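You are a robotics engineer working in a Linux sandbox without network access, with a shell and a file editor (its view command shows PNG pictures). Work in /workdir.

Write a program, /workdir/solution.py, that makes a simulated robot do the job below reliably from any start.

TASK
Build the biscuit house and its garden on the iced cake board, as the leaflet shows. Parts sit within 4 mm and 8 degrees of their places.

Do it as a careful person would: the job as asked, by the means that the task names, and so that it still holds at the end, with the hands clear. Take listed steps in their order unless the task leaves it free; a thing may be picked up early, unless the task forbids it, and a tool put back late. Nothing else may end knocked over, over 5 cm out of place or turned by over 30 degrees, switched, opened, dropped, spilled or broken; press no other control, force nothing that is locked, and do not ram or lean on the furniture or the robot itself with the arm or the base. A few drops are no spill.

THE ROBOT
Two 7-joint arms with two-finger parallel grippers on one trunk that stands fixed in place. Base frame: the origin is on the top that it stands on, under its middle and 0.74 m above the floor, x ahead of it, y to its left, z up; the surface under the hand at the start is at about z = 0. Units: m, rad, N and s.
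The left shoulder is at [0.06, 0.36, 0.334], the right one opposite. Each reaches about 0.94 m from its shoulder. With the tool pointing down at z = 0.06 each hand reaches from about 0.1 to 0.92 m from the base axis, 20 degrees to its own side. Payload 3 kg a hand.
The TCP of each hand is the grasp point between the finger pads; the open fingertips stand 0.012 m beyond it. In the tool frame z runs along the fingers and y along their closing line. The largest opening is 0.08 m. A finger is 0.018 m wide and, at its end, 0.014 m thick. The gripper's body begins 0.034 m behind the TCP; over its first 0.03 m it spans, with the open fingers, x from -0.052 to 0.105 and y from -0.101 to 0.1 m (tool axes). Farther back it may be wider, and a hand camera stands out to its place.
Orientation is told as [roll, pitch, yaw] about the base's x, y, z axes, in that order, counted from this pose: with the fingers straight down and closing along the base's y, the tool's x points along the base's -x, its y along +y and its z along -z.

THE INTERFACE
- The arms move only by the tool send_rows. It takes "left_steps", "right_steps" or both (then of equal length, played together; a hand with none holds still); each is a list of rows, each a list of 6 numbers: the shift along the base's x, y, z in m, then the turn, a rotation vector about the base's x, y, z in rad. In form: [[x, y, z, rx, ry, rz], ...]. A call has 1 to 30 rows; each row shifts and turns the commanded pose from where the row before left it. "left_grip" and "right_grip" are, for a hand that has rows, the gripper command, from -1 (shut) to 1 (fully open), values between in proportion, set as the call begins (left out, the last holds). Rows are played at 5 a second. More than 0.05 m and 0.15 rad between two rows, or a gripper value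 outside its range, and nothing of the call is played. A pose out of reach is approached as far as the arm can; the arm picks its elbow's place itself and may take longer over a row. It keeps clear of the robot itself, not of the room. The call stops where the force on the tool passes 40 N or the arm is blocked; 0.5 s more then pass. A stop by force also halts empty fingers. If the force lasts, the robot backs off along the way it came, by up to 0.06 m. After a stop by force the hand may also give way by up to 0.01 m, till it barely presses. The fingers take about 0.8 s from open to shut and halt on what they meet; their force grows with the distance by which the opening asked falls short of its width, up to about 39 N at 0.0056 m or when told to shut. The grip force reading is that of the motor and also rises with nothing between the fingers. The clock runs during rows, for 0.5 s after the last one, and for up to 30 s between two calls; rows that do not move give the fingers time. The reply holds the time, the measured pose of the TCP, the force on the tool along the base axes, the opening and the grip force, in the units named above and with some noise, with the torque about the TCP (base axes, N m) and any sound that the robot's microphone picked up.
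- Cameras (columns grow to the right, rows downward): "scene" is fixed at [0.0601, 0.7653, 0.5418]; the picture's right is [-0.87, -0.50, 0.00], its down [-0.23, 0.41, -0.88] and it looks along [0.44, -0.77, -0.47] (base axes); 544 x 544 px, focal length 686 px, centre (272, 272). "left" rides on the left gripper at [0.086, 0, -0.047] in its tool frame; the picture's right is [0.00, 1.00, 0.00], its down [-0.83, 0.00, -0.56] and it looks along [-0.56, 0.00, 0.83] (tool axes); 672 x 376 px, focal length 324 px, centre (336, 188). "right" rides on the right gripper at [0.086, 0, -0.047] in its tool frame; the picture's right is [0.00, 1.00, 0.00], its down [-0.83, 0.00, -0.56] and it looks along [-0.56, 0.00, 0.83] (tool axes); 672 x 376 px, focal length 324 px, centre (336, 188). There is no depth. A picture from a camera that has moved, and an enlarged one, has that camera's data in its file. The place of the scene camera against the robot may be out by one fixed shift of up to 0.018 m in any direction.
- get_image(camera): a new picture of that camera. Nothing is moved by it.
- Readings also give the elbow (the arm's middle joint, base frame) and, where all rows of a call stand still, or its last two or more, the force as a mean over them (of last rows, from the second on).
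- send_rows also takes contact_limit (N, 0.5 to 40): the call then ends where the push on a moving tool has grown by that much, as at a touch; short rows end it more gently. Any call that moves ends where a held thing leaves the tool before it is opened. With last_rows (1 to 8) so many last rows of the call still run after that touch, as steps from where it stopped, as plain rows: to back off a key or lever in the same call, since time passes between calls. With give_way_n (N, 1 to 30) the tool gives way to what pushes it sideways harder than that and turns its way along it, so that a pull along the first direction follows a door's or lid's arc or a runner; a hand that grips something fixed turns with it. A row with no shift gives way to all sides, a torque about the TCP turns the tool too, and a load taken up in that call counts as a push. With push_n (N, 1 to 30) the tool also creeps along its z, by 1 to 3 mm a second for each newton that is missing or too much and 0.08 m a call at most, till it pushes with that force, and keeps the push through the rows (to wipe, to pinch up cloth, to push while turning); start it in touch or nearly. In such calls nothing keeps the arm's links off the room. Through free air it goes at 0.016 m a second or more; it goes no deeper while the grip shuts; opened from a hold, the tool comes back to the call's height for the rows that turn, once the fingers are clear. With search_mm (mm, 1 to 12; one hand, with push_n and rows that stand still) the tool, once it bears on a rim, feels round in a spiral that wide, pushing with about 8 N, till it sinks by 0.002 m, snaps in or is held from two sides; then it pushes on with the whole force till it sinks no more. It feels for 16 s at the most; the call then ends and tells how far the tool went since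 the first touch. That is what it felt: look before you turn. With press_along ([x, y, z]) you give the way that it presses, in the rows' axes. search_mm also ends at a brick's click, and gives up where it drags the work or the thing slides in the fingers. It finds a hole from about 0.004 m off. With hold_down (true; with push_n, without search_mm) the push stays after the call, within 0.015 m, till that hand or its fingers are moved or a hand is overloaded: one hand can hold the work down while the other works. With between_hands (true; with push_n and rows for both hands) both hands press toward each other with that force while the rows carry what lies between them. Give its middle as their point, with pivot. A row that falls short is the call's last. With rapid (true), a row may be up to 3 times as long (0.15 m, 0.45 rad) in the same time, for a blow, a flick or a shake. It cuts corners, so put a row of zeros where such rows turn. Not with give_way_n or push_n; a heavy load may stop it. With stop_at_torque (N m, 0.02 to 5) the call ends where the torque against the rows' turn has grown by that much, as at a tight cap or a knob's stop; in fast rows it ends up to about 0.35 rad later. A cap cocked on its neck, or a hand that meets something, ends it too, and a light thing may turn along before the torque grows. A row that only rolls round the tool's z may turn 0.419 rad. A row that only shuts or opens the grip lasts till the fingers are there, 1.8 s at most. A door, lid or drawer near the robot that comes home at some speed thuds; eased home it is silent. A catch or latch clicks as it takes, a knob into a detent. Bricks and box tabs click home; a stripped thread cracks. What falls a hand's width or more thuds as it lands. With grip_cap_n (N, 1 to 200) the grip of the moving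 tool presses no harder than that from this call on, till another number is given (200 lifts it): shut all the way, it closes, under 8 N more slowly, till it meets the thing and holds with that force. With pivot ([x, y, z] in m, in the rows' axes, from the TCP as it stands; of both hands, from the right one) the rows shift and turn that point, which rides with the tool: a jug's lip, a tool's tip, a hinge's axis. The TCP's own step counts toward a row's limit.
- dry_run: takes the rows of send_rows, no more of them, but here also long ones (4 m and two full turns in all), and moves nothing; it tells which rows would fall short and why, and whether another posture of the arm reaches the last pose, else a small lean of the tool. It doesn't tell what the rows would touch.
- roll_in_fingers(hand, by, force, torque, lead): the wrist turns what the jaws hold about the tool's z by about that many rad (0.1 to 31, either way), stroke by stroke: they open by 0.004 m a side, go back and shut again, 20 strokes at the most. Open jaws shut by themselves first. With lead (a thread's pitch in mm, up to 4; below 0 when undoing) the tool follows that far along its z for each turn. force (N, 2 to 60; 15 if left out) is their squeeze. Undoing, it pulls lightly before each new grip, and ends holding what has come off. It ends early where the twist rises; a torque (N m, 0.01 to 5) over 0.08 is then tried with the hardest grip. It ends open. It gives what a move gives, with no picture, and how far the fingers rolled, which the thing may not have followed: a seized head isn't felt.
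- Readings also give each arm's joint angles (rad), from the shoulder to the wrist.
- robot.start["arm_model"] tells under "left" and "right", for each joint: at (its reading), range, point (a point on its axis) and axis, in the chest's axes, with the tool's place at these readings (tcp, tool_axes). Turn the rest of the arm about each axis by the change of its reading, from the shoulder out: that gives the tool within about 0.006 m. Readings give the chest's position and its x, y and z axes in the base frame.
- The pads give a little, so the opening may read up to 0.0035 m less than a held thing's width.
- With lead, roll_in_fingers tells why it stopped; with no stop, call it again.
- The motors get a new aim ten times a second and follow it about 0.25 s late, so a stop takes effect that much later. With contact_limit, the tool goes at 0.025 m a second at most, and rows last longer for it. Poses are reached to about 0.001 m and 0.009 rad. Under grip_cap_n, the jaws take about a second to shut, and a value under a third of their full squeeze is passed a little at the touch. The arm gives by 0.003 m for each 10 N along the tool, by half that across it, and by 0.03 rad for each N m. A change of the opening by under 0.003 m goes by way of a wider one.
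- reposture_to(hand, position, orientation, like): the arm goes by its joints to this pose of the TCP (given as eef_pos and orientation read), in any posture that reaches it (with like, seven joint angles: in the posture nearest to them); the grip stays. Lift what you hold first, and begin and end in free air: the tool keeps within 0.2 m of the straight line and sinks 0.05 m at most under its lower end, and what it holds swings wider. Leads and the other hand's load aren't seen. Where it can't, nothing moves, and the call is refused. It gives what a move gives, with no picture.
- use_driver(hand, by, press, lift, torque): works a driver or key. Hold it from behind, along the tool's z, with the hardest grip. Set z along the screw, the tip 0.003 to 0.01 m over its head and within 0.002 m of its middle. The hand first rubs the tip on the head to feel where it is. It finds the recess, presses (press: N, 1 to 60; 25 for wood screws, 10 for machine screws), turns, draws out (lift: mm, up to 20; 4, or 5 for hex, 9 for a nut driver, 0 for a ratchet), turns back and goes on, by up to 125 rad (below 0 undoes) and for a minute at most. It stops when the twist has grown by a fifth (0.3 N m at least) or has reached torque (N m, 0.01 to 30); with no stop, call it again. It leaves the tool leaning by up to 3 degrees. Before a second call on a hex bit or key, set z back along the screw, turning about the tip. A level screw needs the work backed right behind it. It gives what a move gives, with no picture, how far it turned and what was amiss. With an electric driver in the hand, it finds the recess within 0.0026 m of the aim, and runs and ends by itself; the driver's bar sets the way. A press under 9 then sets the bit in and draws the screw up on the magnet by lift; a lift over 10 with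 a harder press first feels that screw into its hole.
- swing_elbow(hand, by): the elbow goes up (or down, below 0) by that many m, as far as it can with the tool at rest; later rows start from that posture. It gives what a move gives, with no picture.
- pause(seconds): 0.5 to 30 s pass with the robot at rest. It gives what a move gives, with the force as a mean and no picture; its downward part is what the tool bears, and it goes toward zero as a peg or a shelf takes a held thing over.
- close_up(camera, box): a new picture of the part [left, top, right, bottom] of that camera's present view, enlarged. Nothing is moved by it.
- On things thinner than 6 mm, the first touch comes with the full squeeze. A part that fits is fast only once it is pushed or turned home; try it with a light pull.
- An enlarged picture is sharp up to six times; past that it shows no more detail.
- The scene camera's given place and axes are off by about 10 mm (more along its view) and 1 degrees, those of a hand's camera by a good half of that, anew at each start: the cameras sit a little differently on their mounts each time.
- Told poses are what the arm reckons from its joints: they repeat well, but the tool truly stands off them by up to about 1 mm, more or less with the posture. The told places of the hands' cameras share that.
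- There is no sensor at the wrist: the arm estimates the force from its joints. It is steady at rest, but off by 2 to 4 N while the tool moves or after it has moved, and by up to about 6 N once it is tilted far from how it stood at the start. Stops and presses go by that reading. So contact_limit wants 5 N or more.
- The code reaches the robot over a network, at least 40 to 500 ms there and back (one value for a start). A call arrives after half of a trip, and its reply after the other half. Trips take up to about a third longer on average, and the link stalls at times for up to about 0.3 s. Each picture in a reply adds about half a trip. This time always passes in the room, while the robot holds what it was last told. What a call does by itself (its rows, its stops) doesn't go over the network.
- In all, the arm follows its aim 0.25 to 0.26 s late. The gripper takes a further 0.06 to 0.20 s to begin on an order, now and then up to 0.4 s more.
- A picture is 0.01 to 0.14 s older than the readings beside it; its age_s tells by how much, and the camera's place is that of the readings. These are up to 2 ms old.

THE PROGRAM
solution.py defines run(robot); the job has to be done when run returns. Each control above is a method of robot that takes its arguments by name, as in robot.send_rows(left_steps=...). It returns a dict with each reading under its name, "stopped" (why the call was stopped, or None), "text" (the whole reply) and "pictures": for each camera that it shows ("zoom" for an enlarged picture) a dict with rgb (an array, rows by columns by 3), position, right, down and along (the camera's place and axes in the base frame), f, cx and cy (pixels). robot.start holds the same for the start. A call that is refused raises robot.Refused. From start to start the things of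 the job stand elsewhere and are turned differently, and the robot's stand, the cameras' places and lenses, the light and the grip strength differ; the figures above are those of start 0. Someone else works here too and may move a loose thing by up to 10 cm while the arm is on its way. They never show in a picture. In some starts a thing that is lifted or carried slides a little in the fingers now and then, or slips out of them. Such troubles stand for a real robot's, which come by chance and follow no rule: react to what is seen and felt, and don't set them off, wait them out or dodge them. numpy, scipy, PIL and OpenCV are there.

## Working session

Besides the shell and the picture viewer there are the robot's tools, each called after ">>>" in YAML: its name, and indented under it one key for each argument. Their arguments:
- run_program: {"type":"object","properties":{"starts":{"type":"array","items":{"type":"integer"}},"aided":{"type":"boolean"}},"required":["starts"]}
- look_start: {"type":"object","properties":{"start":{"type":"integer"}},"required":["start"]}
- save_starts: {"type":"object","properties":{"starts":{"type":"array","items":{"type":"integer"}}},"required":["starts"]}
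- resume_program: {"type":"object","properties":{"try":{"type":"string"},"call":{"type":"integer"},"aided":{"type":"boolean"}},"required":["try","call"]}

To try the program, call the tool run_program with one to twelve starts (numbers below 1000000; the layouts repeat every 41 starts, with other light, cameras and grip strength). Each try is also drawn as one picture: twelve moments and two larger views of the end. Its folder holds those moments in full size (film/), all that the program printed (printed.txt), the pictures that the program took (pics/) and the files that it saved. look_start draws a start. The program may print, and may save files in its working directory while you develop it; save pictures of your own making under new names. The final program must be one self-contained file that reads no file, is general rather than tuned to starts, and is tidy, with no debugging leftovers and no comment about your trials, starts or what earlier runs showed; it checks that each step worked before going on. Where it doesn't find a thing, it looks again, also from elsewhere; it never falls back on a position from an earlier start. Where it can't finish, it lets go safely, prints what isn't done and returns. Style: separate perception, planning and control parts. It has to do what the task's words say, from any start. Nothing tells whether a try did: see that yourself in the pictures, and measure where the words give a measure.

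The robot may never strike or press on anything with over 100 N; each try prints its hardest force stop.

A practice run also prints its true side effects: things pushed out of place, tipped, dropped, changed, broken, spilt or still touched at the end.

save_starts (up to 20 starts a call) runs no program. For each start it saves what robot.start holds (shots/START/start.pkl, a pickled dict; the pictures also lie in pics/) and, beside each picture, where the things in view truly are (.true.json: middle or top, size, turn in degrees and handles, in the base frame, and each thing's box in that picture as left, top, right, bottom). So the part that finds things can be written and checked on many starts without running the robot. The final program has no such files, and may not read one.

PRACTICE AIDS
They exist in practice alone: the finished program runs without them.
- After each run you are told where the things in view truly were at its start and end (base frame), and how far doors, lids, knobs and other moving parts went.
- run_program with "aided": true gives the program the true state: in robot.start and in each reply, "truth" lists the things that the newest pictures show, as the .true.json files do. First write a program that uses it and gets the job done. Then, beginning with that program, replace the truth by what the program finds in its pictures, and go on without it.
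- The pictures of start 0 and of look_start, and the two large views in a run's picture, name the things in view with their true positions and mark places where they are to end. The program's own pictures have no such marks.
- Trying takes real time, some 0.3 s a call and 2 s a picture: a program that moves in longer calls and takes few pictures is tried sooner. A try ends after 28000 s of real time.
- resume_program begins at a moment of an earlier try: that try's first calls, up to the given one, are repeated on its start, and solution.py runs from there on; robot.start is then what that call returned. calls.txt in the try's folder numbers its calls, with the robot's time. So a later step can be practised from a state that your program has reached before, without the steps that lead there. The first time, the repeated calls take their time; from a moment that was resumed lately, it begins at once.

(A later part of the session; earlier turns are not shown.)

```bash
cd /workdir && cat src/50_body.py src/60_task.py
```

```text
# ======================================================================================
# Control: moving and taking pictures
# ======================================================================================

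TOUCH = 7  # N by which the push may grow before a guarded move ends
BRISK, GENTLE, CREEP = 0.1, 0.025, 0.009  # m/s


class Body:
    """The robot's controls and latest readings, and the parts in its hands."""

    def __init__(self, robot):
        self.robot, self.readings = robot, dict(robot.start)
        self.arms = {hand: Arm(robot.start, hand) for hand in HANDS}
        self.lenses = {hand: Lens(self.arms[hand]) for hand in HANDS}
        self.whole_pictures = {}
        self.held = {}  # hand: (part, grip)

    def _call(self, control, **arguments):
        reply = getattr(self.robot, control)(**arguments)
        self.readings.update(reply)
        for hand, (part, grip) in list(self.held.items()):
            part.pose = self.tool(hand) @ inverse(grip.tool)
            if self.opening(hand) < 0.35 * grip.width:
                del self.held[hand]
                raise Setback("it slipped out of the fingers", part)
        return reply

    def tool(self, hand):
        axes = Rotation.from_euler("xyz", self.readings[hand + "_orientation"]).as_matrix() @ TOOL_DOWN
        return self.arms[hand].error(self.posture(hand)) @ pose(self.readings[hand + "_eef_pos"], axes)

    def posture(self, hand):
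        return np.array(self.readings[hand + "_joint angles"])

    def opening(self, hand):
        return self.readings[hand + "_gripper_width"]

    def load(self, hand):
        return self.held[hand][0] if hand in self.held else None

    def on_tool(self, hand):
        """Balls round the hand and what it holds."""
        result = [PALM_BALLS, finger_balls(self.opening(hand))]
        if hand in self.held:
            part, grip = self.held[hand]
            result.append(balls(apply(inverse(grip.tool), part.kind.probes), 8 * MM))
        return np.vstack(result)

    def _rows(self, hand, rows, **options):
        """Play rows; tells whether they ran without a stop."""
        for first in range(0, len(rows), 30):
            if self._call("send_rows", **{hand + "_steps": rows[first:first + 30].tolist()}, **options)["stopped"]:
                return False
        return True

    def is_at(self, hand, target, within):
        miss = difference(self.tool(hand), target)
        return length(miss[:3]) < within and length(miss[3:]) < 0.03

    def glide(self, hand, target, speed=BRISK, touch=None):
        """Move the tool straight to a pose; tells whether it got there."""
        way = difference(self.tool(hand), target)
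        count = int(max(length(way[:3]) / (speed / 5), length(way[3:]) / 0.06)) + 1
        self._rows(hand, np.tile(way / count, (count, 1)), **({"contact_limit": touch} if touch else {}))
        return self.is_at(hand, target, 2 * MM)

    def feel(self, hand, target, touches):
        """Creep to a pose, giving up after so many touches or one that gained no ground; tells whether it got there."""
        for _ in range(touches):
            before = length(difference(self.tool(hand), target)[:3])
            if self.glide(hand, target, CREEP, TOUCH):
                return True
            if length(difference(self.tool(hand), target)[:3]) > before - MM:
                break
        return False

    def swing(self, hand, posture):
        """Go to a posture by the joints, in stretches short enough that they turn evenly; False if refused."""
        start = self.posture(hand)
        for stop in np.linspace(start, posture, 2 + int(np.abs(posture - start)[:6].max() / 1.1))[1:]:
            tool = self.arms[hand].tool(stop)
            orientation = Rotation.from_matrix(tool[:3, :3] @ TOOL_DOWN).as_euler("xyz")
            try:
                reply = self._call("reposture_to", hand=hand, position=tool[:3, 3].tolist(),
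                                   orientation=orientation.tolist(), like=stop.tolist())
            except self.robot.Refused:
                return False
            if not self.is_at(hand, tool, 8 * MM):
                raise Setback(f"the {hand} arm did not arrive: {reply['stopped']}")
        return True

    def set_fingers(self, hand, opening, squeeze=15):
        grip = {hand + "_grip": float(2 * opening / WIDEST - 1)}
        self._rows(hand, np.zeros((9 if opening == 0 else 4, 6)), grip_cap_n=squeeze, **grip)

    def view(self, hand, focus=None):
        """A picture of a hand's camera, enlarged to the focus points if there are any."""
        if focus is None or hand not in self.whole_pictures:
            picture = self.whole_pictures[hand] = self._call("get_image", camera=hand)["pictures"][hand]
        else:
            whole = self.whole_pictures[hand]
            size = np.array(np.shape(whole["rgb"])[1::-1])
            local = apply(inverse(self.tool(hand) @ CAMERA @ self.lenses[hand].mount), focus)
            scale = whole["f"] / np.maximum(local[:, 2:], 0.02)
            low, high = ((local[:, :2] + rim) * scale + (whole["cx"], whole["cy"]) for rim in (-0.025, 0.025))
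            low, high = np.clip(low.min(0), 0, size), np.clip(high.max(0), 0, size)
            span = size * max(((high - low) / size).max(), 0.22)
            corner = np.clip((low + high - span) / 2, 0, size - span)
            picture = self._call("close_up", camera=hand, box=np.r_[corner, corner + span].tolist())["pictures"]["zoom"]
        other = OTHER[hand]
        blockers = [self.arms[other].balls(self.posture(other), PALM_BALLS)[0],
                    self.arms[hand].balls(self.posture(hand), PALM_BALLS[:0])[0, self.arms[hand].links < 2]]
        blockers += [balls(Boxes(fingers(self.opening(side)), self.tool(side)).skin(), 0.7 * GRAIN) for side in HANDS]
        return View(picture, self.lenses[hand], self.posture(hand), np.vstack(blockers))


# ======================================================================================
# Control: the job
# ======================================================================================

TRIES = 10
# How far a part may be from its place: as a rule, as the task allows, and to count as being there at all.
WELL, ALLOWED, ROUGHLY = (2.8 * MM, 5 * DEGREE), (4 * MM, 8 * DEGREE), (20 * MM, 35 * DEGREE)

# Views as (bearing, dip) in degrees: of the board for the left camera (the right one mirrors them),
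# and of points round the board (mm) that together take in the whole work area.
BOARD_VIEWS = [(0, 85), (-45, 70), (-90, 40), (-150, 55), (0, 40), (60, 55)]
SURVEY = [((0, 290), [(-90, 70), (0, 55), (-45, 55), (60, 70)]),
          ((-190, 40), [(-150, 70), (-90, 70)]),
          ((-190, -170), [(-120, 55), (90, 70), (180, 70)]),
          ((40, -320), [(-90, 70), (0, 55), (-45, 55), (60, 70)])]
INSPECTION = [((10, 40), [(-90, 45), (0, 40)]), ((0, -50), [(0, 70), (80, 45)])]


def heading(bearing, dip):
    """The wish to look in a certain direction."""
    direction = turn(Z * bearing * DEGREE) @ turn(Y * dip * DEGREE) @ X
    return lambda along: 4 * angle(along, direction) ** 2


def new_side(part, views):
    """The wish to see a part across the lines of sight of some views, and a plate's face if they do not show it."""
    lines = np.reshape([unit(part.middle - view.eye) for view in views], (-1, 3))
    face = part.pose[:3, 1] * part.kind.is_plate

    def wish(along):
        edge_on = 1 - np.abs(lines @ face).max(initial=abs(along @ face))
        return 2 * ((lines @ along) ** 2).max(initial=0) + 5 * edge_on ** 2 + (along[2] + 0.5) ** 2

    return wish


class Builder:
    """Does the job step by step, and checks each step by sight and by touch."""

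    def __init__(self, robot):
        self.body = Body(robot)
        self.world = None
        self.transfer = None  # the one under way
        self.busy = {}  # for a hand that is at work, the postures that its arm is about to pass through
        self.last_seen = None  # where a part went missing
        self.tries = Counter()  # for each place

    # ---- Getting about ----------------------------------------------------------------

    def space(self, hand, without=None, other_parked=True):
        body, other = self.body, OTHER[hand]
        postures = [PARKED if other_parked and other not in self.busy else body.posture(other), *self.busy.get(other, [])]
        other_arm = body.arms[other].balls(np.array(postures), body.on_tool(other))
        return Space(self.world, body.arms[hand], other_arm, without or body.load(hand))

    def travel(self, hand, posture):
        """Bring an arm to a posture by a free route."""
        body, refused = self.body, []
        if np.abs(body.posture(hand) - posture).max() < 0.02:
            return
        space, on_tool = self.space(hand, other_parked=False), body.on_tool(hand)
        while len(refused) < TRIES and (route := space.route(body.posture(hand), posture, on_tool, refused=refused)):
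            for stop in route:
                if not body.swing(hand, stop):
                    refused.append(stop)
                    break
            else:
                return
        raise Setback(f"there is no free route for the {hand} arm")

    def is_parked(self, hand):
        return np.abs(self.body.posture(hand) - PARKED).max() < 0.15

    def park(self, hand):
        if hand not in self.busy and not self.is_parked(hand):
            self.travel(hand, PARKED)

    def look(self, points, wish, distance=0.3, hands=HANDS, focus=None):
        """A view of points from a free hand, from the direction that best meets a wish."""
        def option(hand):
            yield 0.3 * self.is_parked(hand)
            return (yield from self.space(hand).viewpoint(self.body.posture(hand), points, wish, distance))

        choice = choose(option(hand) for hand in hands if hand not in self.busy)
        if choice is None:
            raise Setback("there is no place to look from")
        hand, posture = choice
        self.park(OTHER[hand])
        self.travel(hand, posture)
        return self.body.view(hand, focus)

    def come_to(self, hand, stance):
        self.busy = {hand: []}
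        self.park(OTHER[hand])
        self.travel(hand, stance.postures[0])
        self.busy = {hand: list(stance.postures)}

    # ---- Finding things ---------------------------------------------------------------

    def find_board(self):
        """Look down from high over the table till the board is seen, then learn it and the cameras exactly."""
        body = self.body
        for x, y in ((0.38, 0.03), (0.36, -0.1), (0.4, 0.2), (0.5, 0.05)):
            body.glide("left", pose((x, y, 0.36), turn(0.5 * Y) @ TOOL_DOWN))
            fit = see_board(body.view("left"), np.arange(0, 360, 4) * DEGREE)
            yaw = np.arctan2(fit.pose[1, 0], fit.pose[0, 0])
            fit = see_board(body.view("left", apply(fit.pose, MARKS.vertices)), [yaw])
            if fit.good and fit.count > 100:
                break
        else:
            raise Setback("the cake board is not to be seen")
        self.world = World(levelled(fit.pose))
        marks, sightings = apply(self.world.board, MARKS.vertices), {}
        for hand, side in zip(HANDS, (1, -1)):
            for bearing, dip in BOARD_VIEWS:
                view = self.look(marks, heading(side * bearing, dip), 0.26, [hand], marks)
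                fit = see_board(view, [yaw])
                if fit.good:
                    sightings[view] = fit.pose
            if sum(view.lens is body.lenses[hand] for view in sightings) < 2:
                raise Setback(f"the {hand} camera does not make out the board")
        self.world = World(calibrate(sightings))
        return list(sightings)

    def survey(self, spots):
        return [self.look(apply(self.world.board, np.array([(x, y, 0)]) * MM), heading(*way))
                for (x, y), ways in spots for way in ways]

    def explore(self):
        views = self.find_board() + self.survey(SURVEY)
        self.world = World(recalibrate(views, self.world.board))
        check_slots(views, self.world)
        take_stock(views, self.world)

    def review(self, views):
        """Measure again, or count as missing, each part that the views do not show as it was."""
        for part in [part for part in self.world.parts if seems_moved(part, views, self.world)]:
            if not self.measure(part, []):
                self.world.parts.remove(part)
                self.last_seen = part.middle

    def seek(self):
        """Look for the missing parts: round where one was last seen, then everywhere."""
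        world, views = self.world, []
        if self.last_seen is not None:
            below, first = apply(inverse(world.board), self.last_seen)[:2] / MM, RANDOM.uniform(0, 90)
            views = self.survey([(below, [(first + bearing, 65) for bearing in range(0, 360, 90)])])
            take_stock(views, world)
        if world.missing():
            aslant = RANDOM.uniform(-40, 40)
            views += self.survey([(at, [(bearing + aslant, dip) for bearing, dip in ways]) for at, ways in SURVEY + INSPECTION])
            take_stock(views, world)
        self.review(views)

    def measure(self, part, views):
        """Bring a part's pose up to date, adding views from other sides till it is certain; tells whether it is there."""
        hand = next((hand for hand in HANDS if self.body.load(hand) is part), None)
        for count in range(2, 5):
            while len(views) < count:
                views = views + [self.look(part.points, new_side(part, views), 0.23, focus=part.points)]
            if hand:
                leeway = leeway_in_hand(part, self.body.tool(hand))
                fit = track(part.kind, part.pose, leeway, views, self.world.cloud(part))
            else:
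                fit = refit(part, views, self.world)
            if fit.certain:
                break
        if fit.good:
            part.pose = part.kind.like(fit.pose, part.pose)
        return fit.good

    def confirm(self, part, views):
        if not self.measure(part, views):
            raise Setback(f"the {part.kind.name} is not where it was", part)

    # ---- Taking and setting down ------------------------------------------------------

    def take(self, transfer):
        body, hand, part, stance = self.body, transfer.hand, transfer.part, transfer.taking
        planned, tool = part.pose, stance.tool
        body.set_fingers(hand, stance.opening)
        self.come_to(hand, stance)
        view = body.view(hand, part.points)
        fit = fit_outline(part.kind, part.pose, slack((2, 2, 0.7), 0.5), [view], self.world.cloud(part))
        if not (fit.good and part.is_at(fit.pose, WELL)):
            self.confirm(part, [view])
            if not part.is_at(planned, WELL):
                raise Setback("it is not quite where it was")
        body.glide(hand, shifted(tool, 0.6 * stance.way_in), GENTLE)
        arrived = body.feel(hand, tool, 1) or body.is_at(hand, tool, 3.5 * MM)
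        if arrived:
            body.set_fingers(hand, 0, part.kind.squeeze)
        if not arrived or abs(body.opening(hand) - transfer.grip.width) > 3.5 * MM:
            self.withdraw(hand, stance.opening, stance.way_in)
            self.confirm(part, [body.view(hand, part.points)])
            raise Setback("the fingers did not get round it")
        body.held[hand] = part, replace(transfer.grip, tool=inverse(planned) @ body.tool(hand))
        body.glide(hand, shifted(tool, stance.way_out), GENTLE)

    def withdraw(self, hand, opening, way):
        self.body.held.pop(hand, None)
        self.body.set_fingers(hand, opening)
        self.body.glide(hand, shifted(self.body.tool(hand), way), GENTLE)

    def choose_setting(self, transfer):
        """The stance in which to set the held part in its place, or else to put it aside."""
        space, (part, grip) = self.space(transfer.hand), self.body.held[transfer.hand]
        stance = transfer.place and choose([space.setting(part.kind, grip, transfer.place.pose)])
        for suits in (transfer.suits, anyhow):
            stance = stance or choose([space.aside(part.kind, grip, suits)])
        if not stance:
            self.let_go(transfer.hand)
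            raise Setback("it could not be set on its foot as it was held", part)
        return stance

    def set_down(self, transfer):
        body, hand, part, kind = self.body, transfer.hand, transfer.part, transfer.part.kind
        stance, grip = self.choose_setting(transfer), body.held[hand][1]
        release = stance.tool @ inverse(grip.tool)
        self.come_to(hand, stance)
        self.measure(part, [body.view(hand, part.points)])
        grip.tool = inverse(part.pose) @ body.tool(hand)
        tool = kind.like(release, part.pose) @ grip.tool
        change = difference(stance.tool, tool)
        if length(change[:3]) > 4 * MM or length(change[3:]) > 6 * DEGREE:
            raise Setback("it has slid in the fingers")
        body.glide(hand, shifted(tool, (kind.sinks + 6) * MM * Z), GENTLE)
        arrived = body.feel(hand, tool, 3 if kind in RAILS or kind.is_round else 1)
        if not arrived and not body.is_at(hand, stance.goal @ grip.tool, 4 * MM):
            body.glide(hand, shifted(tool, stance.way_in), GENTLE)
            for other in list(self.world.parts):
                if other is not part and lies_over(part, other):
                    self.confirm(other, [])
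            raise Setback("it met something on the way down")
        self.withdraw(hand, stance.opening, stance.way_out)
        part.pose = stance.goal
        self.confirm(part, [body.view(side, part.points) for side in HANDS])

    def let_go(self, hand):
        """Lower what a hand holds onto a free spot, till it touches, and leave it there."""
        body, (part, grip) = self.body, self.body.held[hand]
        stance = choose([self.space(hand).laying(part.kind, grip, anyhow)])
        if stance:
            self.come_to(hand, stance)
        height = (part.skin[:, 2] - self.world.floor(part.skin)).min()
        body.glide(hand, shifted(body.tool(hand), -height * Z), CREEP, TOUCH)
        self.withdraw(hand, min(grip.width + GAPE, WIDEST), 0.08 * Z)

    # ---- The leaflet's steps ----------------------------------------------------------

    def sitting(self, place, within):
        """The part that sits at a place, or None."""
        return next((part for part in self.world.parts if part.kind is place.kind and part.is_at(place.pose, within)
                     and part not in map(self.body.load, HANDS)), None)

    def spare(self):
        """The parts that sit at no place."""
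        used = [self.sitting(place, ROUGHLY) for place in self.world.places]
        return [part for part in self.world.parts if part not in used]

    def built_on(self, place):
        """The last of the parts that were set on top of a place, or None."""
        later = [other for step in self.world.steps[::-1] for other in step
                 if place not in step and self.world.places.index(other) > self.world.places.index(place)]
        for other in later:
            if (part := self.sitting(other, ROUGHLY)) and lies_over(other, place):
                return self.built_on(other) or part
        return None

    def is_filled(self, place):
        lenient = self.tries[place] > 3 or self.built_on(place)
        return self.sitting(place, ALLOWED if lenient else WELL)

    def open_places(self):
        """The places still to fill in the first step that is not done."""
        steps = ([place for place in step if not self.is_filled(place)] for step in self.world.steps)
        return next(filter(None, steps), [])

    def plan(self, place):
        """The next transfer that serves to fill a place."""
        def spaces(part):
            return [self.space(hand, part) for hand in HANDS]

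        there, spare = self.sitting(place, ROUGHLY), self.spare()
        parts = [there] if there else [part for part in spare if part.kind is place.kind]
        obstacle = self.built_on(place) or next((part for part in spare if lies_over(part, place)), None)
        parts = [obstacle] if obstacle else parts
        for part in parts:
            if part in spare and not part.stands:
                self.confirm(part, [])
        if obstacle and obstacle.kind is not place.kind:
            return plan_removal(spaces(obstacle), obstacle)
        transfer = plan_transfer({part: spaces(part) for part in parts}, place)
        if parts and not transfer:
            for other in sorted(spare, key=partial(crowding, parts[0], place), reverse=True)[:4]:
                transfer = transfer or plan_removal(spaces(other), other)
        return transfer

    def advance(self, places):
        """Make one try at filling one of the places."""
        self.busy = {hand: [] for hand in self.body.held}
        if self.busy and self.transfer.place not in places:
            self.transfer.place = None
        place = self.busy and self.transfer.place or min(places, key=self.tries.__getitem__)
        self.tries[place] += 1
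        if not self.busy:
            if self.world.missing():
                self.seek()
            self.transfer = self.plan(place)
            if not self.transfer:
                raise Setback(f"no {place.kind.name} can be brought to its place")
            self.take(self.transfer)
        self.set_down(self.transfer)

    def build(self):
        self.explore()
        for _ in range(3):
            while (places := self.open_places()) and max(self.tries[place] for place in places) < TRIES:
                try:
                    self.advance(places)
                except Setback as setback:
                    print(f"At the {places[0].kind.name}: {setback}.")
                    if setback.lost:
                        self.world.parts.remove(setback.lost)
                        self.last_seen = setback.lost.middle
            if places:
                raise Setback("too many tries have failed")
            self.busy = {}
            self.review(self.survey(INSPECTION))
            if not self.open_places():
                return

    def stand_back(self):
        for hand in list(self.body.held):
            self.let_go(hand)
        self.busy = {}
        for hand in HANDS if self.world else ():
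            self.park(hand)

    def not_done(self):
        if self.world is None:
            return [kind.name for kind, _ in PLACES]
        return [place.kind.name for place in self.world.places if not self.sitting(place, ALLOWED)]


def run(robot):
    builder = Builder(robot)
    for stage in (builder.build, builder.stand_back):
        try:
            stage()
        except (Setback, robot.Refused) as trouble:
            print(f"Stopped: {trouble}.")
    missing = builder.not_done()
    print(f"Not in its place: {', '.join(missing)}." if missing else "The house and its garden are built.")
```

```bash
cd /workdir && cat src/30_see.py
```

```text
# ======================================================================================
# Perception
# ======================================================================================

# For each colour, the hue (degrees) and the saturation at which it begins, is full, fades and ends.
TINTS = {
    "biscuit": ((17, 21, 31, 35), (0.42, 0.54, 1, 2)),
    "chocolate": ((-8, 2, 21, 25), (0.2, 0.3, 0.72, 0.85)),
    "red": ((-20, -10, 9, 14), (0.48, 0.6, 1, 2)),
    "green": ((80, 100, 150, 165), (0.18, 0.3, 1, 2)),
    "yellow": ((36, 41, 56, 64), (0.58, 0.7, 1, 2)),
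    "orange": ((10, 15, 28, 33), (0.66, 0.78, 1, 2)),
    "purple": ((-115, -100, -60, -40), (0.22, 0.36, 1, 2)),
    "mark": ((0, 10, 34, 44), (0.12, 0.24, 1, 2)),
}
PIPING = 2 * MM  # the width of the white lines on the biscuits
WHITE = 170  # the level to which the board's icing is brought in each camera


@dataclass(eq=False)
class Part:
    kind: Kind
    pose: np.ndarray

    @property
    def middle(self):
        return self.kind.middle(self.pose)

    @property
    def points(self):
        return apply(self.pose, self.kind.probes)

    @property
    def skin(self):
        return apply(self.pose, self.kind.skin)

    @property
    def stands(self):
        """Whether it is a plate on its foot."""
        return self.kind.is_plate and angle(self.pose[:3, 2], Z) < 30 * DEGREE

    def is_at(self, frame, within):
        return np.less(self.kind.offset(self.pose, frame), within).all()


@dataclass(eq=False)
class Lens:
    """What is learnt about an arm's camera: how it truly sits on its mount, and its colour cast."""
    arm: Arm
    mount: np.ndarray = field(default_factory=lambda: np.eye(4))
    gains: np.ndarray = field(default_factory=lambda: np.ones(3))


class World:
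    """What is known of the board, the parts and the room."""

    def __init__(self, board):
        self.board = board
        self.parts = []
        self.steps = [[Part(kind, board @ frame) for kind, frame in step] for step in LEAFLET]
        self.places = [place for step in self.steps for place in step]
        self.slots = [Part(kind, board @ frame) for kind, frame in SLOTS]
        self.fixtures = apply(board, np.vstack([ICING, SLOT_RAILS]))
        self.supports = Boxes(SUPPORTS, board)
        self.furniture = [Boxes(FURNITURE, board), Boxes(LEAFLET_ZONE, board @ LEAFLET_STAND)]
        self.area = Boxes(WORK_AREA, board)

    def cloud(self, without=None):
        """Points on all the small things."""
        return np.vstack([self.fixtures] + [part.skin for part in self.parts if part is not without])

    def room(self, points):
        """How far points are from the furniture."""
        return np.min([boxes.distance(points) for boxes in self.furniture], 0)

    def floor(self, points):
        """The height of the board, the tray or the table under points."""
        flat = apply(inverse(self.board), points)[..., None, :2]
        over = (np.abs(flat - self.supports.middle[:, :2]) <= self.supports.half[:, :2]).all(-1)
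        tops = self.supports.limits[:, 2, 1]
        return self.board[2, 3] + np.where(over, tops, tops.min()).max(-1)

    def missing(self):
        """A kind for each part whose place is not known."""
        return list((Counter(kind for kind, _ in PLACES) - Counter(part.kind for part in self.parts)).elements())


class View:
    """One picture of a hand camera. robot_balls stand for what the robot itself hides in it."""

    def __init__(self, picture, lens, posture, robot_balls):
        axes = np.column_stack([picture["right"], picture["down"], picture["along"]])
        self.told = pose(picture["position"], turn(turn_vector(axes)))
        self.focal, self.centre = picture["f"], np.array([picture["cx"], picture["cy"]]) - 0.5
        self.rgb = cv2.GaussianBlur(np.asarray(picture["rgb"], np.float32), (0, 0), 0.7)
        self.size = np.array(self.rgb.shape[1::-1])
        self.lens, self.posture, self.robot_balls = lens, posture, robot_balls
        self.tints = {}
        self.place()

    def place(self):
        """Reckon where the camera truly was, by what is known of it and its arm now."""
        self.frame = self.lens.arm.error(self.posture) @ self.told @ self.lens.mount
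        self.eye = self.frame[:3, 3]

    def project(self, points):
        """The pixels of points, and the size of a pixel at each."""
        local = apply(inverse(self.frame), points)
        scale = np.maximum(local[..., 2], MM) / self.focal
        return local[..., :2] / scale[..., None] + self.centre, scale

    def rays(self, pixels):
        return balls((pixels - self.centre) / self.focal, 1) @ self.frame[:3, :3].T

    def read(self, image, points):
        """The values of an image at a two-dimensional array of points; 0 outside it."""
        pixels = np.clip(self.project(points)[0], -9, 9999).astype(np.float32)
        return cv2.remap(image, pixels, None, cv2.INTER_LINEAR)

    def tint(self, colour):
        """How well each pixel has this colour, from 0 to 1."""
        if colour == "white" and colour not in self.tints:
            self.tints[colour] = np.float32(np.interp((self.rgb * self.lens.gains).min(2) / WHITE, (0.35, 1), (0, 1)))
        if colour not in self.tints:
            hue, saturation, value = cv2.split(cv2.cvtColor(self.rgb * np.float32(self.lens.gains), cv2.COLOR_RGB2HSV))
            hues, saturations = TINTS[colour]
            self.tints[colour] = np.float32(np.interp((hue + 180) % 360 - 180, hues, (0, 1, 1, 0))
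                                            * np.interp(saturation, saturations, (0, 1, 1, 0))
                                            * np.interp(saturation * value, (4, 9), (0, 1)))
        return self.tints[colour]

    def shows(self, points, cloud):
        """Which points are in the picture and not behind the robot or the cloud."""
        pixels = self.project(points)[0]
        inside = ((pixels > 5) & (pixels < self.size - 6)).all(1)
        if inside.any():
            inside[inside] = ~hidden(self.eye, points[inside], np.vstack([self.robot_balls, balls(cloud, 0.7 * GRAIN)]))
        return inside

    def covered(self, blockers):
        """The pixels on which balls appear."""
        pixels, scale = self.project(blockers[:, :3])
        radii = blockers[:, 3] / scale
        near = (scale * self.focal > blockers[:, 3]) & (np.abs(pixels - self.size / 2) < self.size / 2 + radii[:, None]).all(1)
        mask = np.zeros(self.rgb.shape[:2], np.uint8)
        circles = np.round(np.c_[pixels, radii][near]).astype(int)
        small = circles[:, 2] <= 4
        for u, v, r in circles[~small].tolist():
            cv2.circle(mask, (u, v), r, 1, -1)
        circles = circles[small & ((circles[:, :2] >= 0) & (circles[:, :2] < self.size)).all(1)]
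        for r in np.unique(circles[:, 2]):
            dots = np.zeros_like(mask)
            dots[tuple(circles[circles[:, 2] == r, 1::-1].T)] = 1
            mask |= cv2.dilate(dots, cv2.getStructuringElement(cv2.MORPH_ELLIPSE, (2 * r + 1,) * 2))
        return mask > 0


def hidden(eye, points, blockers):
    """Which points have one of the balls between them and the eye."""
    rays, others, radii = points - eye, blockers[:, :3] - eye, blockers[:, 3]
    axis, spans = rays.mean(0), length(others)
    near = angle(others, axis) < angle(rays, axis).max() + np.arcsin(np.minimum(1, radii / spans))
    near &= spans < length(rays).max()
    along = unit(rays) @ others[near].T
    passed = along > np.sqrt(np.maximum(spans[near] ** 2 - radii[near] ** 2, 0))
    return (passed & (along < length(rays)[:, None] - MM)).any(1)


# ---- Fitting a known shape to the edges in pictures -----------------------------------

@dataclass
class Fit:
    pose: np.ndarray
    count: int  # the number of points on the visible outline that lie on an edge of the right colour
    missed: int  # and the number that do not
    roughness: float  # their mean distance from it, from 0 to 1 for those that missed
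    doubt: float  # how far a corner may be off

    @property
    def support(self):
        return self.count / max(self.count + self.missed, 1)

    @property
    def good(self):
        return self.support > 0.6 and self.count >= 12

    @property
    def certain(self):
        return self.good and self.roughness < 0.3 and self.doubt < 1.5 * MM


def slack(shifts_mm, turns_degrees, axes=np.eye(3), lever=np.zeros(3)):
    """How far a pose may be off along and about some axes, as a matrix that scales six unit errors.

    The lever leads from the point that the part would turn about to its middle.
    """
    result = np.kron(np.eye(2), axes) * np.r_[np.ones(3) * shifts_mm * MM, np.ones(3) * turns_degrees * DEGREE]
    result[:3] += np.cross(result[3:].T, lever).T
    return result


def trace(view, colour, points, outward, reach):
    """Seek the border of a colour across an outline.

    Gives how far out it lies at each point, whether it was found, and whether it could have been:
    against a background of the same colour it cannot.
    """
    scale = view.project(points)[1]
    half = int(min(2 * reach / np.median(scale), 160)) + 12
    steps = np.arange(-half, half + 1) / 2
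    line = points[:, None] + (scale[:, None] * steps)[..., None] * outward[:, None]
    sideways = (unit(np.cross(outward, points - view.eye)) * scale[:, None])[:, None]
    rgb, tint = (np.mean([view.read(image, line + k * sideways) for k in (-1, 0, 1)], 0)
                 for image in (view.rgb, view.tint(colour)))
    tint = grey_closing(tint, (1, 1 + 2 * int(PIPING / np.median(scale))))
    slope = length(gaussian_filter1d(rgb, 1.2, axis=1, order=1))
    within = np.roll(maximum_filter1d(tint, 5, axis=1), 4, 1)
    beyond = np.roll(minimum_filter1d(tint, 5, axis=1), -5, 1)
    contrast = np.clip(within - beyond, 0, 1)
    peak = (slope >= np.roll(slope, 1, 1)) & (slope > np.roll(slope, -1, 1)) & (np.abs(steps) < steps[-1] - 4)
    score = peak * (contrast > 0.3) * (slope > 0.8) * contrast * np.sqrt(slope) / (1 + (steps / steps[-1]) ** 2)
    row, best = np.arange(len(points)), score.argmax(1)
    before, top, after = (slope[row, best + k] for k in (-1, 0, 1))
    offsets = (steps[best] + 0.25 * (before - after) / np.minimum(before - 2 * top + after, -1e-6)) * scale
    return offsets, score[row, best] > 0, beyond[:, half] < 0.5


def borders(view, kind, frame, reach, cloud):
    """The visible outline of a part: points, outward directions, and what trace finds there."""
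    result = [(np.zeros((0, 3)), np.zeros((0, 3)), np.zeros(0), np.zeros(0, bool), np.zeros(0, bool))]
    for colour, solid in kind.coats.items():
        points, outward = solid.outline(apply(inverse(frame), view.eye))
        points, outward = apply(frame, points), outward @ frame[:3, :3].T
        rest = [apply(frame, other.skin) for other in kind.coats.values() if other is not solid]
        seen = view.shows(points, np.vstack([cloud] + rest))
        if seen.any():
            result.append((points[seen], outward[seen]) + trace(view, colour, points[seen], outward[seen], reach))
    return tuple(map(np.concatenate, zip(*result)))


def fit_outline(kind, guess, leeway, views, cloud, reaches=(5, 3, 2, 1.5), start=None):
    """Move a part from its guessed pose, within a leeway made by slack, onto its edges in the views.

    Each view may be shifted a little against the others, and may show the part a little swollen or shrunk.
    """
    stiffness = block_diag(np.linalg.inv(leeway @ leeway.T), np.eye(4 * len(views)) / (0.3 * MM) ** 2)
    frame = guess if start is None else start
    for reach in np.array(reaches) * MM:
        traced = [borders(view, kind, frame, reach + 0.5 * MM, cloud) for view in views]
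        points, outward, offsets, found, telling = map(np.concatenate, zip(*traced))
        middle = kind.middle(frame)
        rates = np.c_[outward, np.cross(points - middle, outward), block_diag(*(balls(one[1], 1) for one in traced))]
        drift = np.r_[middle - kind.middle(guess), difference(guess, frame)[3:], np.zeros(4 * len(views))]
        step = np.zeros(len(drift))
        for width in (2, 1, 0.6, 0.4, 0.3, 0.3):
            weighted = rates.T * found / (1 + ((rates @ step - offsets) / (width * reach)) ** 2) / MM ** 2
            spread = np.linalg.inv(weighted @ rates + stiffness)
            step = spread @ (weighted @ offsets - stiffness @ drift)
        frame = shifted(about(middle, step[3:6]) @ frame, step[:3])
    misses = np.where(found, np.minimum(np.abs(rates @ step - offsets) / reach, 1), 1)
    on_edge = misses < 1
    counted = on_edge | telling
    extremes = kind.solid.vertices * (Z if kind.is_round else 1)
    levers = np.cross((apply(frame, extremes) - middle)[:, None], np.eye(3))
    corners = np.concatenate([np.broadcast_to(np.eye(3), levers.shape), levers], 2)
    doubt = np.sqrt(np.einsum("nij,jk,nik->n", corners, spread[:6, :6], corners).max())
    return Fit(frame, on_edge.sum(), (telling & ~on_edge).sum(), misses[counted].mean() if counted.any() else 1, doubt)


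# ---- The board and the cameras --------------------------------------------------------

def levelled(board):
    return pose((*board[:2, 3], BOARD_HEIGHT), turn(Z * np.arctan2(board[1, 0], board[0, 0])))


def match_board(view, yaws):
    """The board's rough pose, from a likeness of it slid over the picture as laid flat, and how alike they are."""
    cell, half = 2.5 * MM, 84
    ray = view.rays(view.centre[None])[0]
    ahead = view.eye + ray * (BOARD_HEIGHT - view.eye[2]) / ray[2]
    ground = ahead + np.insert(np.mgrid[-200:200, -200:200].transpose(1, 2, 0) * cell, 2, 0, 2)
    valid = view.read(np.float32(~view.covered(view.robot_balls)), ground)
    flat = np.log(view.read(view.rgb.min(2), ground) + 10)

    def detail(image, weight):
        fine, coarse = (cv2.GaussianBlur(image * weight, (0, 0), s) / (cv2.GaussianBlur(weight, (0, 0), s) + 1e-3)
                        for s in (1.2, 8))
        return np.clip(fine - coarse, -0.4, 0.4) * weight

    flat, matches = detail(flat, np.float32(valid > 0.99)), []
    sheet = np.array([(-116, -156, 0), (116, -156, 0), (116, 156, 0), (-116, 156, 0)]) * MM
    for yaw in yaws:
        axes = turn(Z * yaw)
        likeness = np.zeros((2 * half + 1,) * 2, np.float32)
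        for polygon, shade in [(sheet, 1)] + [(strip, -0.3) for strip in MARKS.strips]:
            cv2.fillConvexPoly(likeness, np.int32(((polygon @ axes.T)[:, 1::-1] / cell + half) * 16), shade, shift=4)
        scores = cv2.matchTemplate(flat, detail(likeness, np.ones_like(likeness)), cv2.TM_CCORR)
        row, column = np.unravel_index(scores.argmax(), scores.shape)
        matches.append((scores.max(), pose(ground[row + half, column + half], axes)))
    return max(matches, key=lambda match: match[0])[1]


def see_board(view, yaws):
    """Fit the board in one view; also sets the camera's colour gains from its white icing."""
    rough = match_board(view, yaws)
    sheet = apply(rough, np.insert(np.mgrid[-0.1:0.1:20j, -0.14:0.14:20j].reshape(2, -1).T, 2, 0, 1))
    sheet = sheet[view.shows(sheet, np.zeros((0, 3)))]
    if len(sheet) > 50:
        white = np.median(view.read(view.rgb, sheet[None])[0], 0)
        view.lens.gains = WHITE / white
    return fit_outline(BOARD, rough, slack(8, (1, 1, 4)), [view], apply(rough, ICING), (7, 5, 3, 2, 1.2, 1.2))


def calibrate(sightings):
    """From the board's pose in each of several views, learn the mounts and the joints; gives its true pose."""
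    board, lenses, lines = levelled(next(iter(sightings.values()))), list({view.lens: 0 for view in sightings}), []
    for view, seen in sightings.items():
        points, outward, offsets, found, _ = borders(view, BOARD, seen, 1.2 * MM, apply(seen, ICING))
        normals = unit(outward + unit(view.eye - points) * (offsets / length(view.eye - points))[:, None])
        lines.append((view, apply(inverse(seen), points[found]), normals[found] @ view.frame[:3, :3]))
    # The unknowns and their usual sizes: the board's place and turn; each mount and its joints; each view's own error.
    sizes = np.r_[0.05, 0.05, 0.0002, 0.1, np.tile([0.005] * 3 + [0.01] * 3 + [0.0015] * 7, len(lenses)),
                  np.tile([0.0001] * 3 + [0.0003] * 4, len(lines))]
    start, values = board, np.zeros(len(sizes))
    for width in np.geomspace(20, 0.3, 10) * MM:
        shared, own, gaps = [], [], []
        for (view, points, normals), error in zip(lines, values[-7 * len(lines):].reshape(-1, 7)):
            points, normals = apply(board, points), normals @ view.frame[:3, :3].T
            axes, pivots = view.lens.arm.joints(view.lens.arm.motions(view.posture)[0])
            by_mount = -np.c_[normals @ view.frame[:3, :3], np.cross(points - view.eye, normals) @ view.frame[:3, :3]]
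            by_joints = -(np.cross(axes, points[:, None] - pivots) * normals[:, None]).sum(2)
            shared.append(np.hstack([normals, np.cross(points - board[:3, 3], normals)[:, 2:]]
                                    + [np.c_[by_mount, by_joints] * (lens is view.lens) for lens in lenses]))
            own.append(balls(by_mount, 1))
            gaps.append(((points - view.eye) * normals).sum(1) + own[-1] @ error)
        rates, gaps = np.c_[np.vstack(shared), block_diag(*own)], np.concatenate(gaps)
        weighted = rates.T / (1 + (gaps / width) ** 2) / (0.3 * MM) ** 2
        values -= np.linalg.solve(weighted @ rates + np.diag(sizes ** -2), weighted @ gaps + values / sizes ** 2)
        board = shifted(start @ pose(axes=turn(Z * values[3])), values[:3])
        for lens, learnt in zip(lenses, values[4:-7 * len(lines)].reshape(-1, 13)):
            lens.mount, lens.arm.offsets = pose(learnt[:3], turn(learnt[3:6])), learnt[6:].copy()
        for view in sightings:
            view.place()
    return board


def recalibrate(views, board):
    """Calibrate with every view that shows some of the marks near where they are expected."""
    fits = {view: fit_outline(BOARD, board, slack(3, 1), [view], apply(board, ICING), (4, 3, 2, 1.2)) for view in views}
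    board = calibrate({view: fit.pose for view, fit in fits.items() if fit.support > 0.8 and fit.count > 25})
    for view in views:
        view.place()
    return board


# ---- Finding parts --------------------------------------------------------------------

class Evidence:
    """Scores poses of a kind by whether they fall on its colour, where nothing known accounts for that."""

    def __init__(self, kind, views, cloud):
        self.kind, self.views, self.fresh, self.gaps, self.excused = kind, views, [], [], []
        self.probes = (kind.probes - kind.solid.middle) * (1 - MM / kind.solid.half)
        for view in views:
            known = view.covered(np.vstack([view.robot_balls, balls(cloud, 0.7 * GRAIN)]))
            fresh = np.uint8((view.tint(kind.colour) > 0.4) & ~known)
            fresh = cv2.morphologyEx(fresh, cv2.MORPH_OPEN, np.ones((2, 2), np.uint8))
            piping = np.ones((1 + 2 * round(view.focal / 110),) * 2, np.uint8)
            fresh = cv2.morphologyEx(fresh, cv2.MORPH_CLOSE, piping)
            others = np.max([view.tint(colour) for colour in {*TINTS, *kind.coats} - {"mark"}], 0) > 0.6
            self.fresh.append(np.argwhere(fresh)[:, ::-1])
            self.gaps.append(cv2.distanceTransform(1 - fresh, cv2.DIST_L2, 3).clip(0, 999))
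            self.excused.append(np.float32(np.where(known, 0, np.where(others, -0.3, -1))))

    def score(self, middles, axes, blur):
        """Summed over the views: 1 if all of the part is on fresh colour, down to -1 if blur away from it."""
        points = middles[:, None] + self.probes @ axes.transpose(0, 2, 1)
        total = np.zeros(len(middles))
        for view, gaps, excused in zip(self.views, self.gaps, self.excused):
            pixels, scale = view.project(points)
            inside = ((pixels >= 0) & (pixels <= view.size - 1)).all(2)
            column, row = np.int32(pixels[inside] + 0.5).T
            marks = np.zeros(inside.shape)
            marks[inside] = np.maximum(1 - 2 * gaps[row, column] * scale[inside] / blur, excused[row, column])
            total += marks.mean(1)
        return total

    def climb(self, middles, axes, leeway, allowed=lambda middles, axes: True):
        """Improve many guesses side by side by ever smaller random steps; gives the best pose."""
        for size, blur, keep in zip(np.geomspace(1, 0.1, 20), np.geomspace(14, 3, 20), np.geomspace(32, 4, 20)):
            best = np.argsort(-self.score(middles, axes, blur * MM))[:int(keep)]
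            steps = RANDOM.normal(size=(len(best), 14, 6)) * (RANDOM.random((len(best), 14, 6)) < 0.6) @ leeway.T * size
            steps[:, 0] = 0
            middles = (middles[best, None] + steps[..., :3]).reshape(-1, 3)
            axes = turn(steps[..., 3:].reshape(-1, 3)) @ np.repeat(axes[best], 14, 0)
            scores = np.where(allowed(middles, axes), self.score(middles, axes, blur * MM), -99).reshape(-1, 14)
            winners = (np.arange(len(best)) * 14 + scores.argmax(1))[np.argsort(-scores.max(1))]
            middles, axes = middles[winners], axes[winners]
        return pose(middles[0] - axes[0] @ self.kind.solid.middle, axes[0])

    def guesses(self, world):
        """Middles and axes of random resting poses that each put a point of the part on a fresh pixel."""
        corners = self.kind.solid.vertices - self.kind.solid.middle
        result = [(np.zeros((0, 3)), np.zeros((0, 3, 3)))]
        for view, pixels in zip(self.views, self.fresh):
            count = min(2500, 2 * len(pixels))
            if count:
                axes = resting_axes(self.kind, RANDOM.integers(len(self.kind.rests), size=count), RANDOM.uniform(0, 360, count))
                rays = view.rays(RANDOM.choice(pixels, count))
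                arms = (axes @ RANDOM.choice(self.probes, count)[..., None])[..., 0]
                heights = arms[:, 2] - (axes[:, 2] @ corners.T).min(1)
                middles = np.tile(world.board[:3, 3], (count, 1))
                for _ in range(2):
                    spans = (world.floor(middles) + heights - view.eye[2]) / np.minimum(rays[:, 2], -0.01)
                    middles = view.eye + spans[:, None] * rays - arms
                result.append((middles, axes))
        return map(np.concatenate, zip(*result))


def resting_axes(kind, rests, yaws):
    return Rotation.from_euler("xyz", np.c_[np.array(kind.rests)[rests], yaws], degrees=True).as_matrix()


def ways_to_lie(kind, guess):
    """The axes of the resting poses that look much like a guessed pose."""
    if kind.is_round:
        ways = [(rest, yaw) for rest, (tip, _) in enumerate(kind.rests) for yaw in range(0, 360, 60 if tip % 180 else 360)]
        return resting_axes(kind, *np.array(ways).T)
    ups, result = resting_axes(kind, np.arange(len(kind.rests)), np.zeros(len(kind.rests)))[:, 2], []
    for quarter, up in itertools.product(Rotation.create_group("O").as_matrix(), ups):
        axes = guess[:3, :3] @ quarter
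        if angle(axes @ up, Z) < 60 * DEGREE and (abs(quarter[1, 1]) > 0.5 or not kind.is_plate):
            level = pose(axes=turn(unit(np.cross(axes @ up, Z)) * angle(axes @ up, Z)) @ axes)
            if all(kind.offset(level, pose(axes=other))[1] > 10 * DEGREE for other in result):
                result.append(level[:3, :3])
    return result


def fit_resting(kind, guess, views, world, cloud):
    """Fit a loose part: flat on what is under it, unless a tilted pose is clearly better."""
    middle, corners = kind.middle(guess), kind.solid.vertices - kind.solid.middle
    leeway, fits = slack((5, 5, 0.3), (0.3, 0.3, 40 if kind.is_round else 12)), []
    for axes in ways_to_lie(kind, guess):
        drop = middle[2] + (corners @ axes[2]).min() - world.floor(middle)
        fits.append(fit_outline(kind, pose(middle - axes @ kind.solid.middle - drop * Z, axes), leeway, views, cloud))
    fits.sort(key=lambda fit: fit.roughness)
    tilted = min((fit_outline(kind, start, slack(5, 15), views, cloud, (7, 5, 3, 2, 1.5))
                  for start in [guess] + [fit.pose for fit in fits[:3]]), key=lambda fit: fit.roughness)
    return tilted if not fits or tilted.roughness < fits[0].roughness - 0.1 else fits[0]


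def nearest_views(views, point, count=6):
    """The views that have a point in them, the most detailed first."""
    showing = [view for view in views if view.shows(point[None], np.zeros((0, 3)))[0]]
    return sorted(showing, key=lambda view: view.project(point)[1])[:count]


def search(kind, views, world):
    """Find one more part of a kind anywhere in the views; gives a Fit or None."""
    cloud = world.cloud()
    evidence, solids = Evidence(kind, views, cloud), cKDTree(cloud)

    def allowed(middles, axes):
        points = middles[:, None] + evidence.probes[:12] @ axes.transpose(0, 2, 1)
        above = (points[..., 2] - world.floor(points)).min(1, initial=0) > -3 * MM
        return above & (world.area.distance(middles) < 0) & (world.room(middles) > 5 * MM)

    middles, axes = evidence.guesses(world)
    scores = np.where(allowed(middles, axes), evidence.score(middles, axes, 14 * MM), -99)
    for _ in range(4):
        if scores.max(initial=0) < 0.5:
            break
        near = (length(middles - middles[scores.argmax()]) < kind.radius) & (scores > -99)
        scores[near] = -99
        guess = evidence.climb(middles[near], axes[near], slack((9, 9, 3), (6, 6, 14)), allowed)
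        close = nearest_views(views, kind.middle(guess))
        if len(close) > 1:
            fit = fit_resting(kind, guess, close, world, cloud)
            if fit.good and np.mean(solids.query(apply(fit.pose, kind.probes))[0] < 2.5 * MM) < 0.5:
                return fit
    return None


def leeway_at_rest(part):
    """How a part can be off while it rests: along and leaning if it stands between rails, else on the level."""
    if part.stands:
        return slack((4, 1, 0.5), (4, 0.7, 1.5), part.pose[:3, :3], part.middle - part.pose[:3, 3])
    return slack((4, 4, 1), (2, 2, 6))


def leeway_in_hand(part, tool):
    """How a held part can be off: it slides and turns between the pads."""
    return slack((2, 0.5, 2), (1.2, 3, 1.2), tool[:3, :3], part.middle - apply(tool, PAD))


def track(kind, guess, leeway, views, cloud):
    """Fit a part that should be near a guessed pose, also if it has slid or tipped somewhat."""
    fit = fit_outline(kind, guess, leeway, views, cloud)
    if fit.support > 0.85:
        return fit
    steps = RANDOM.normal(size=(900, 6)) * RANDOM.uniform(1, 4, (900, 1)) @ leeway.T
    found = Evidence(kind, views, cloud).climb(kind.middle(guess) + steps[:, :3], turn(steps[:, 3:]) @ guess[:3, :3], leeway)
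    other = fit_outline(kind, guess, 3 * leeway, views, cloud, start=found)
    return other if other.count * other.support > 1.15 * fit.count * fit.support else fit


def refit(part, views, world):
    """Fit a resting part anew; a loose one may lie some other way than it seemed to."""
    cloud = world.cloud(part)
    if not part.stands and part.middle[2] < world.board[2, 3] + 0.04:
        return fit_resting(part.kind, part.pose, views, world, cloud)
    return track(part.kind, part.pose, leeway_at_rest(part), views, cloud)


def check_slots(views, world):
    """Add to the world the parts that the views show in the tray's slots."""
    expected = World(world.board)
    expected.parts = expected.slots
    for part in expected.parts:
        close = nearest_views(views, part.middle)
        if close and (fit := refit(part, close, expected)).support > 0.45:
            world.parts.append(Part(part.kind, fit.pose))


def take_stock(views, world):
    """Add to the world the missing parts that the views show, the large ones first."""
    for kind in sorted(world.missing(), key=lambda kind: -len(kind.skin)):
        if fit := search(kind, views, world):
            world.parts.append(Part(kind, fit.pose))


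def seems_moved(part, views, world):
    """Whether the views speak against a part's being where it was."""
    close = nearest_views(views, part.middle)
    fit = close and fit_outline(part.kind, part.pose, leeway_at_rest(part), close, world.cloud(part))
    return bool(fit) and (fit.missed >= 12 and not fit.good or not part.is_at(fit.pose, (2.5 * MM, 4 * DEGREE)))
```

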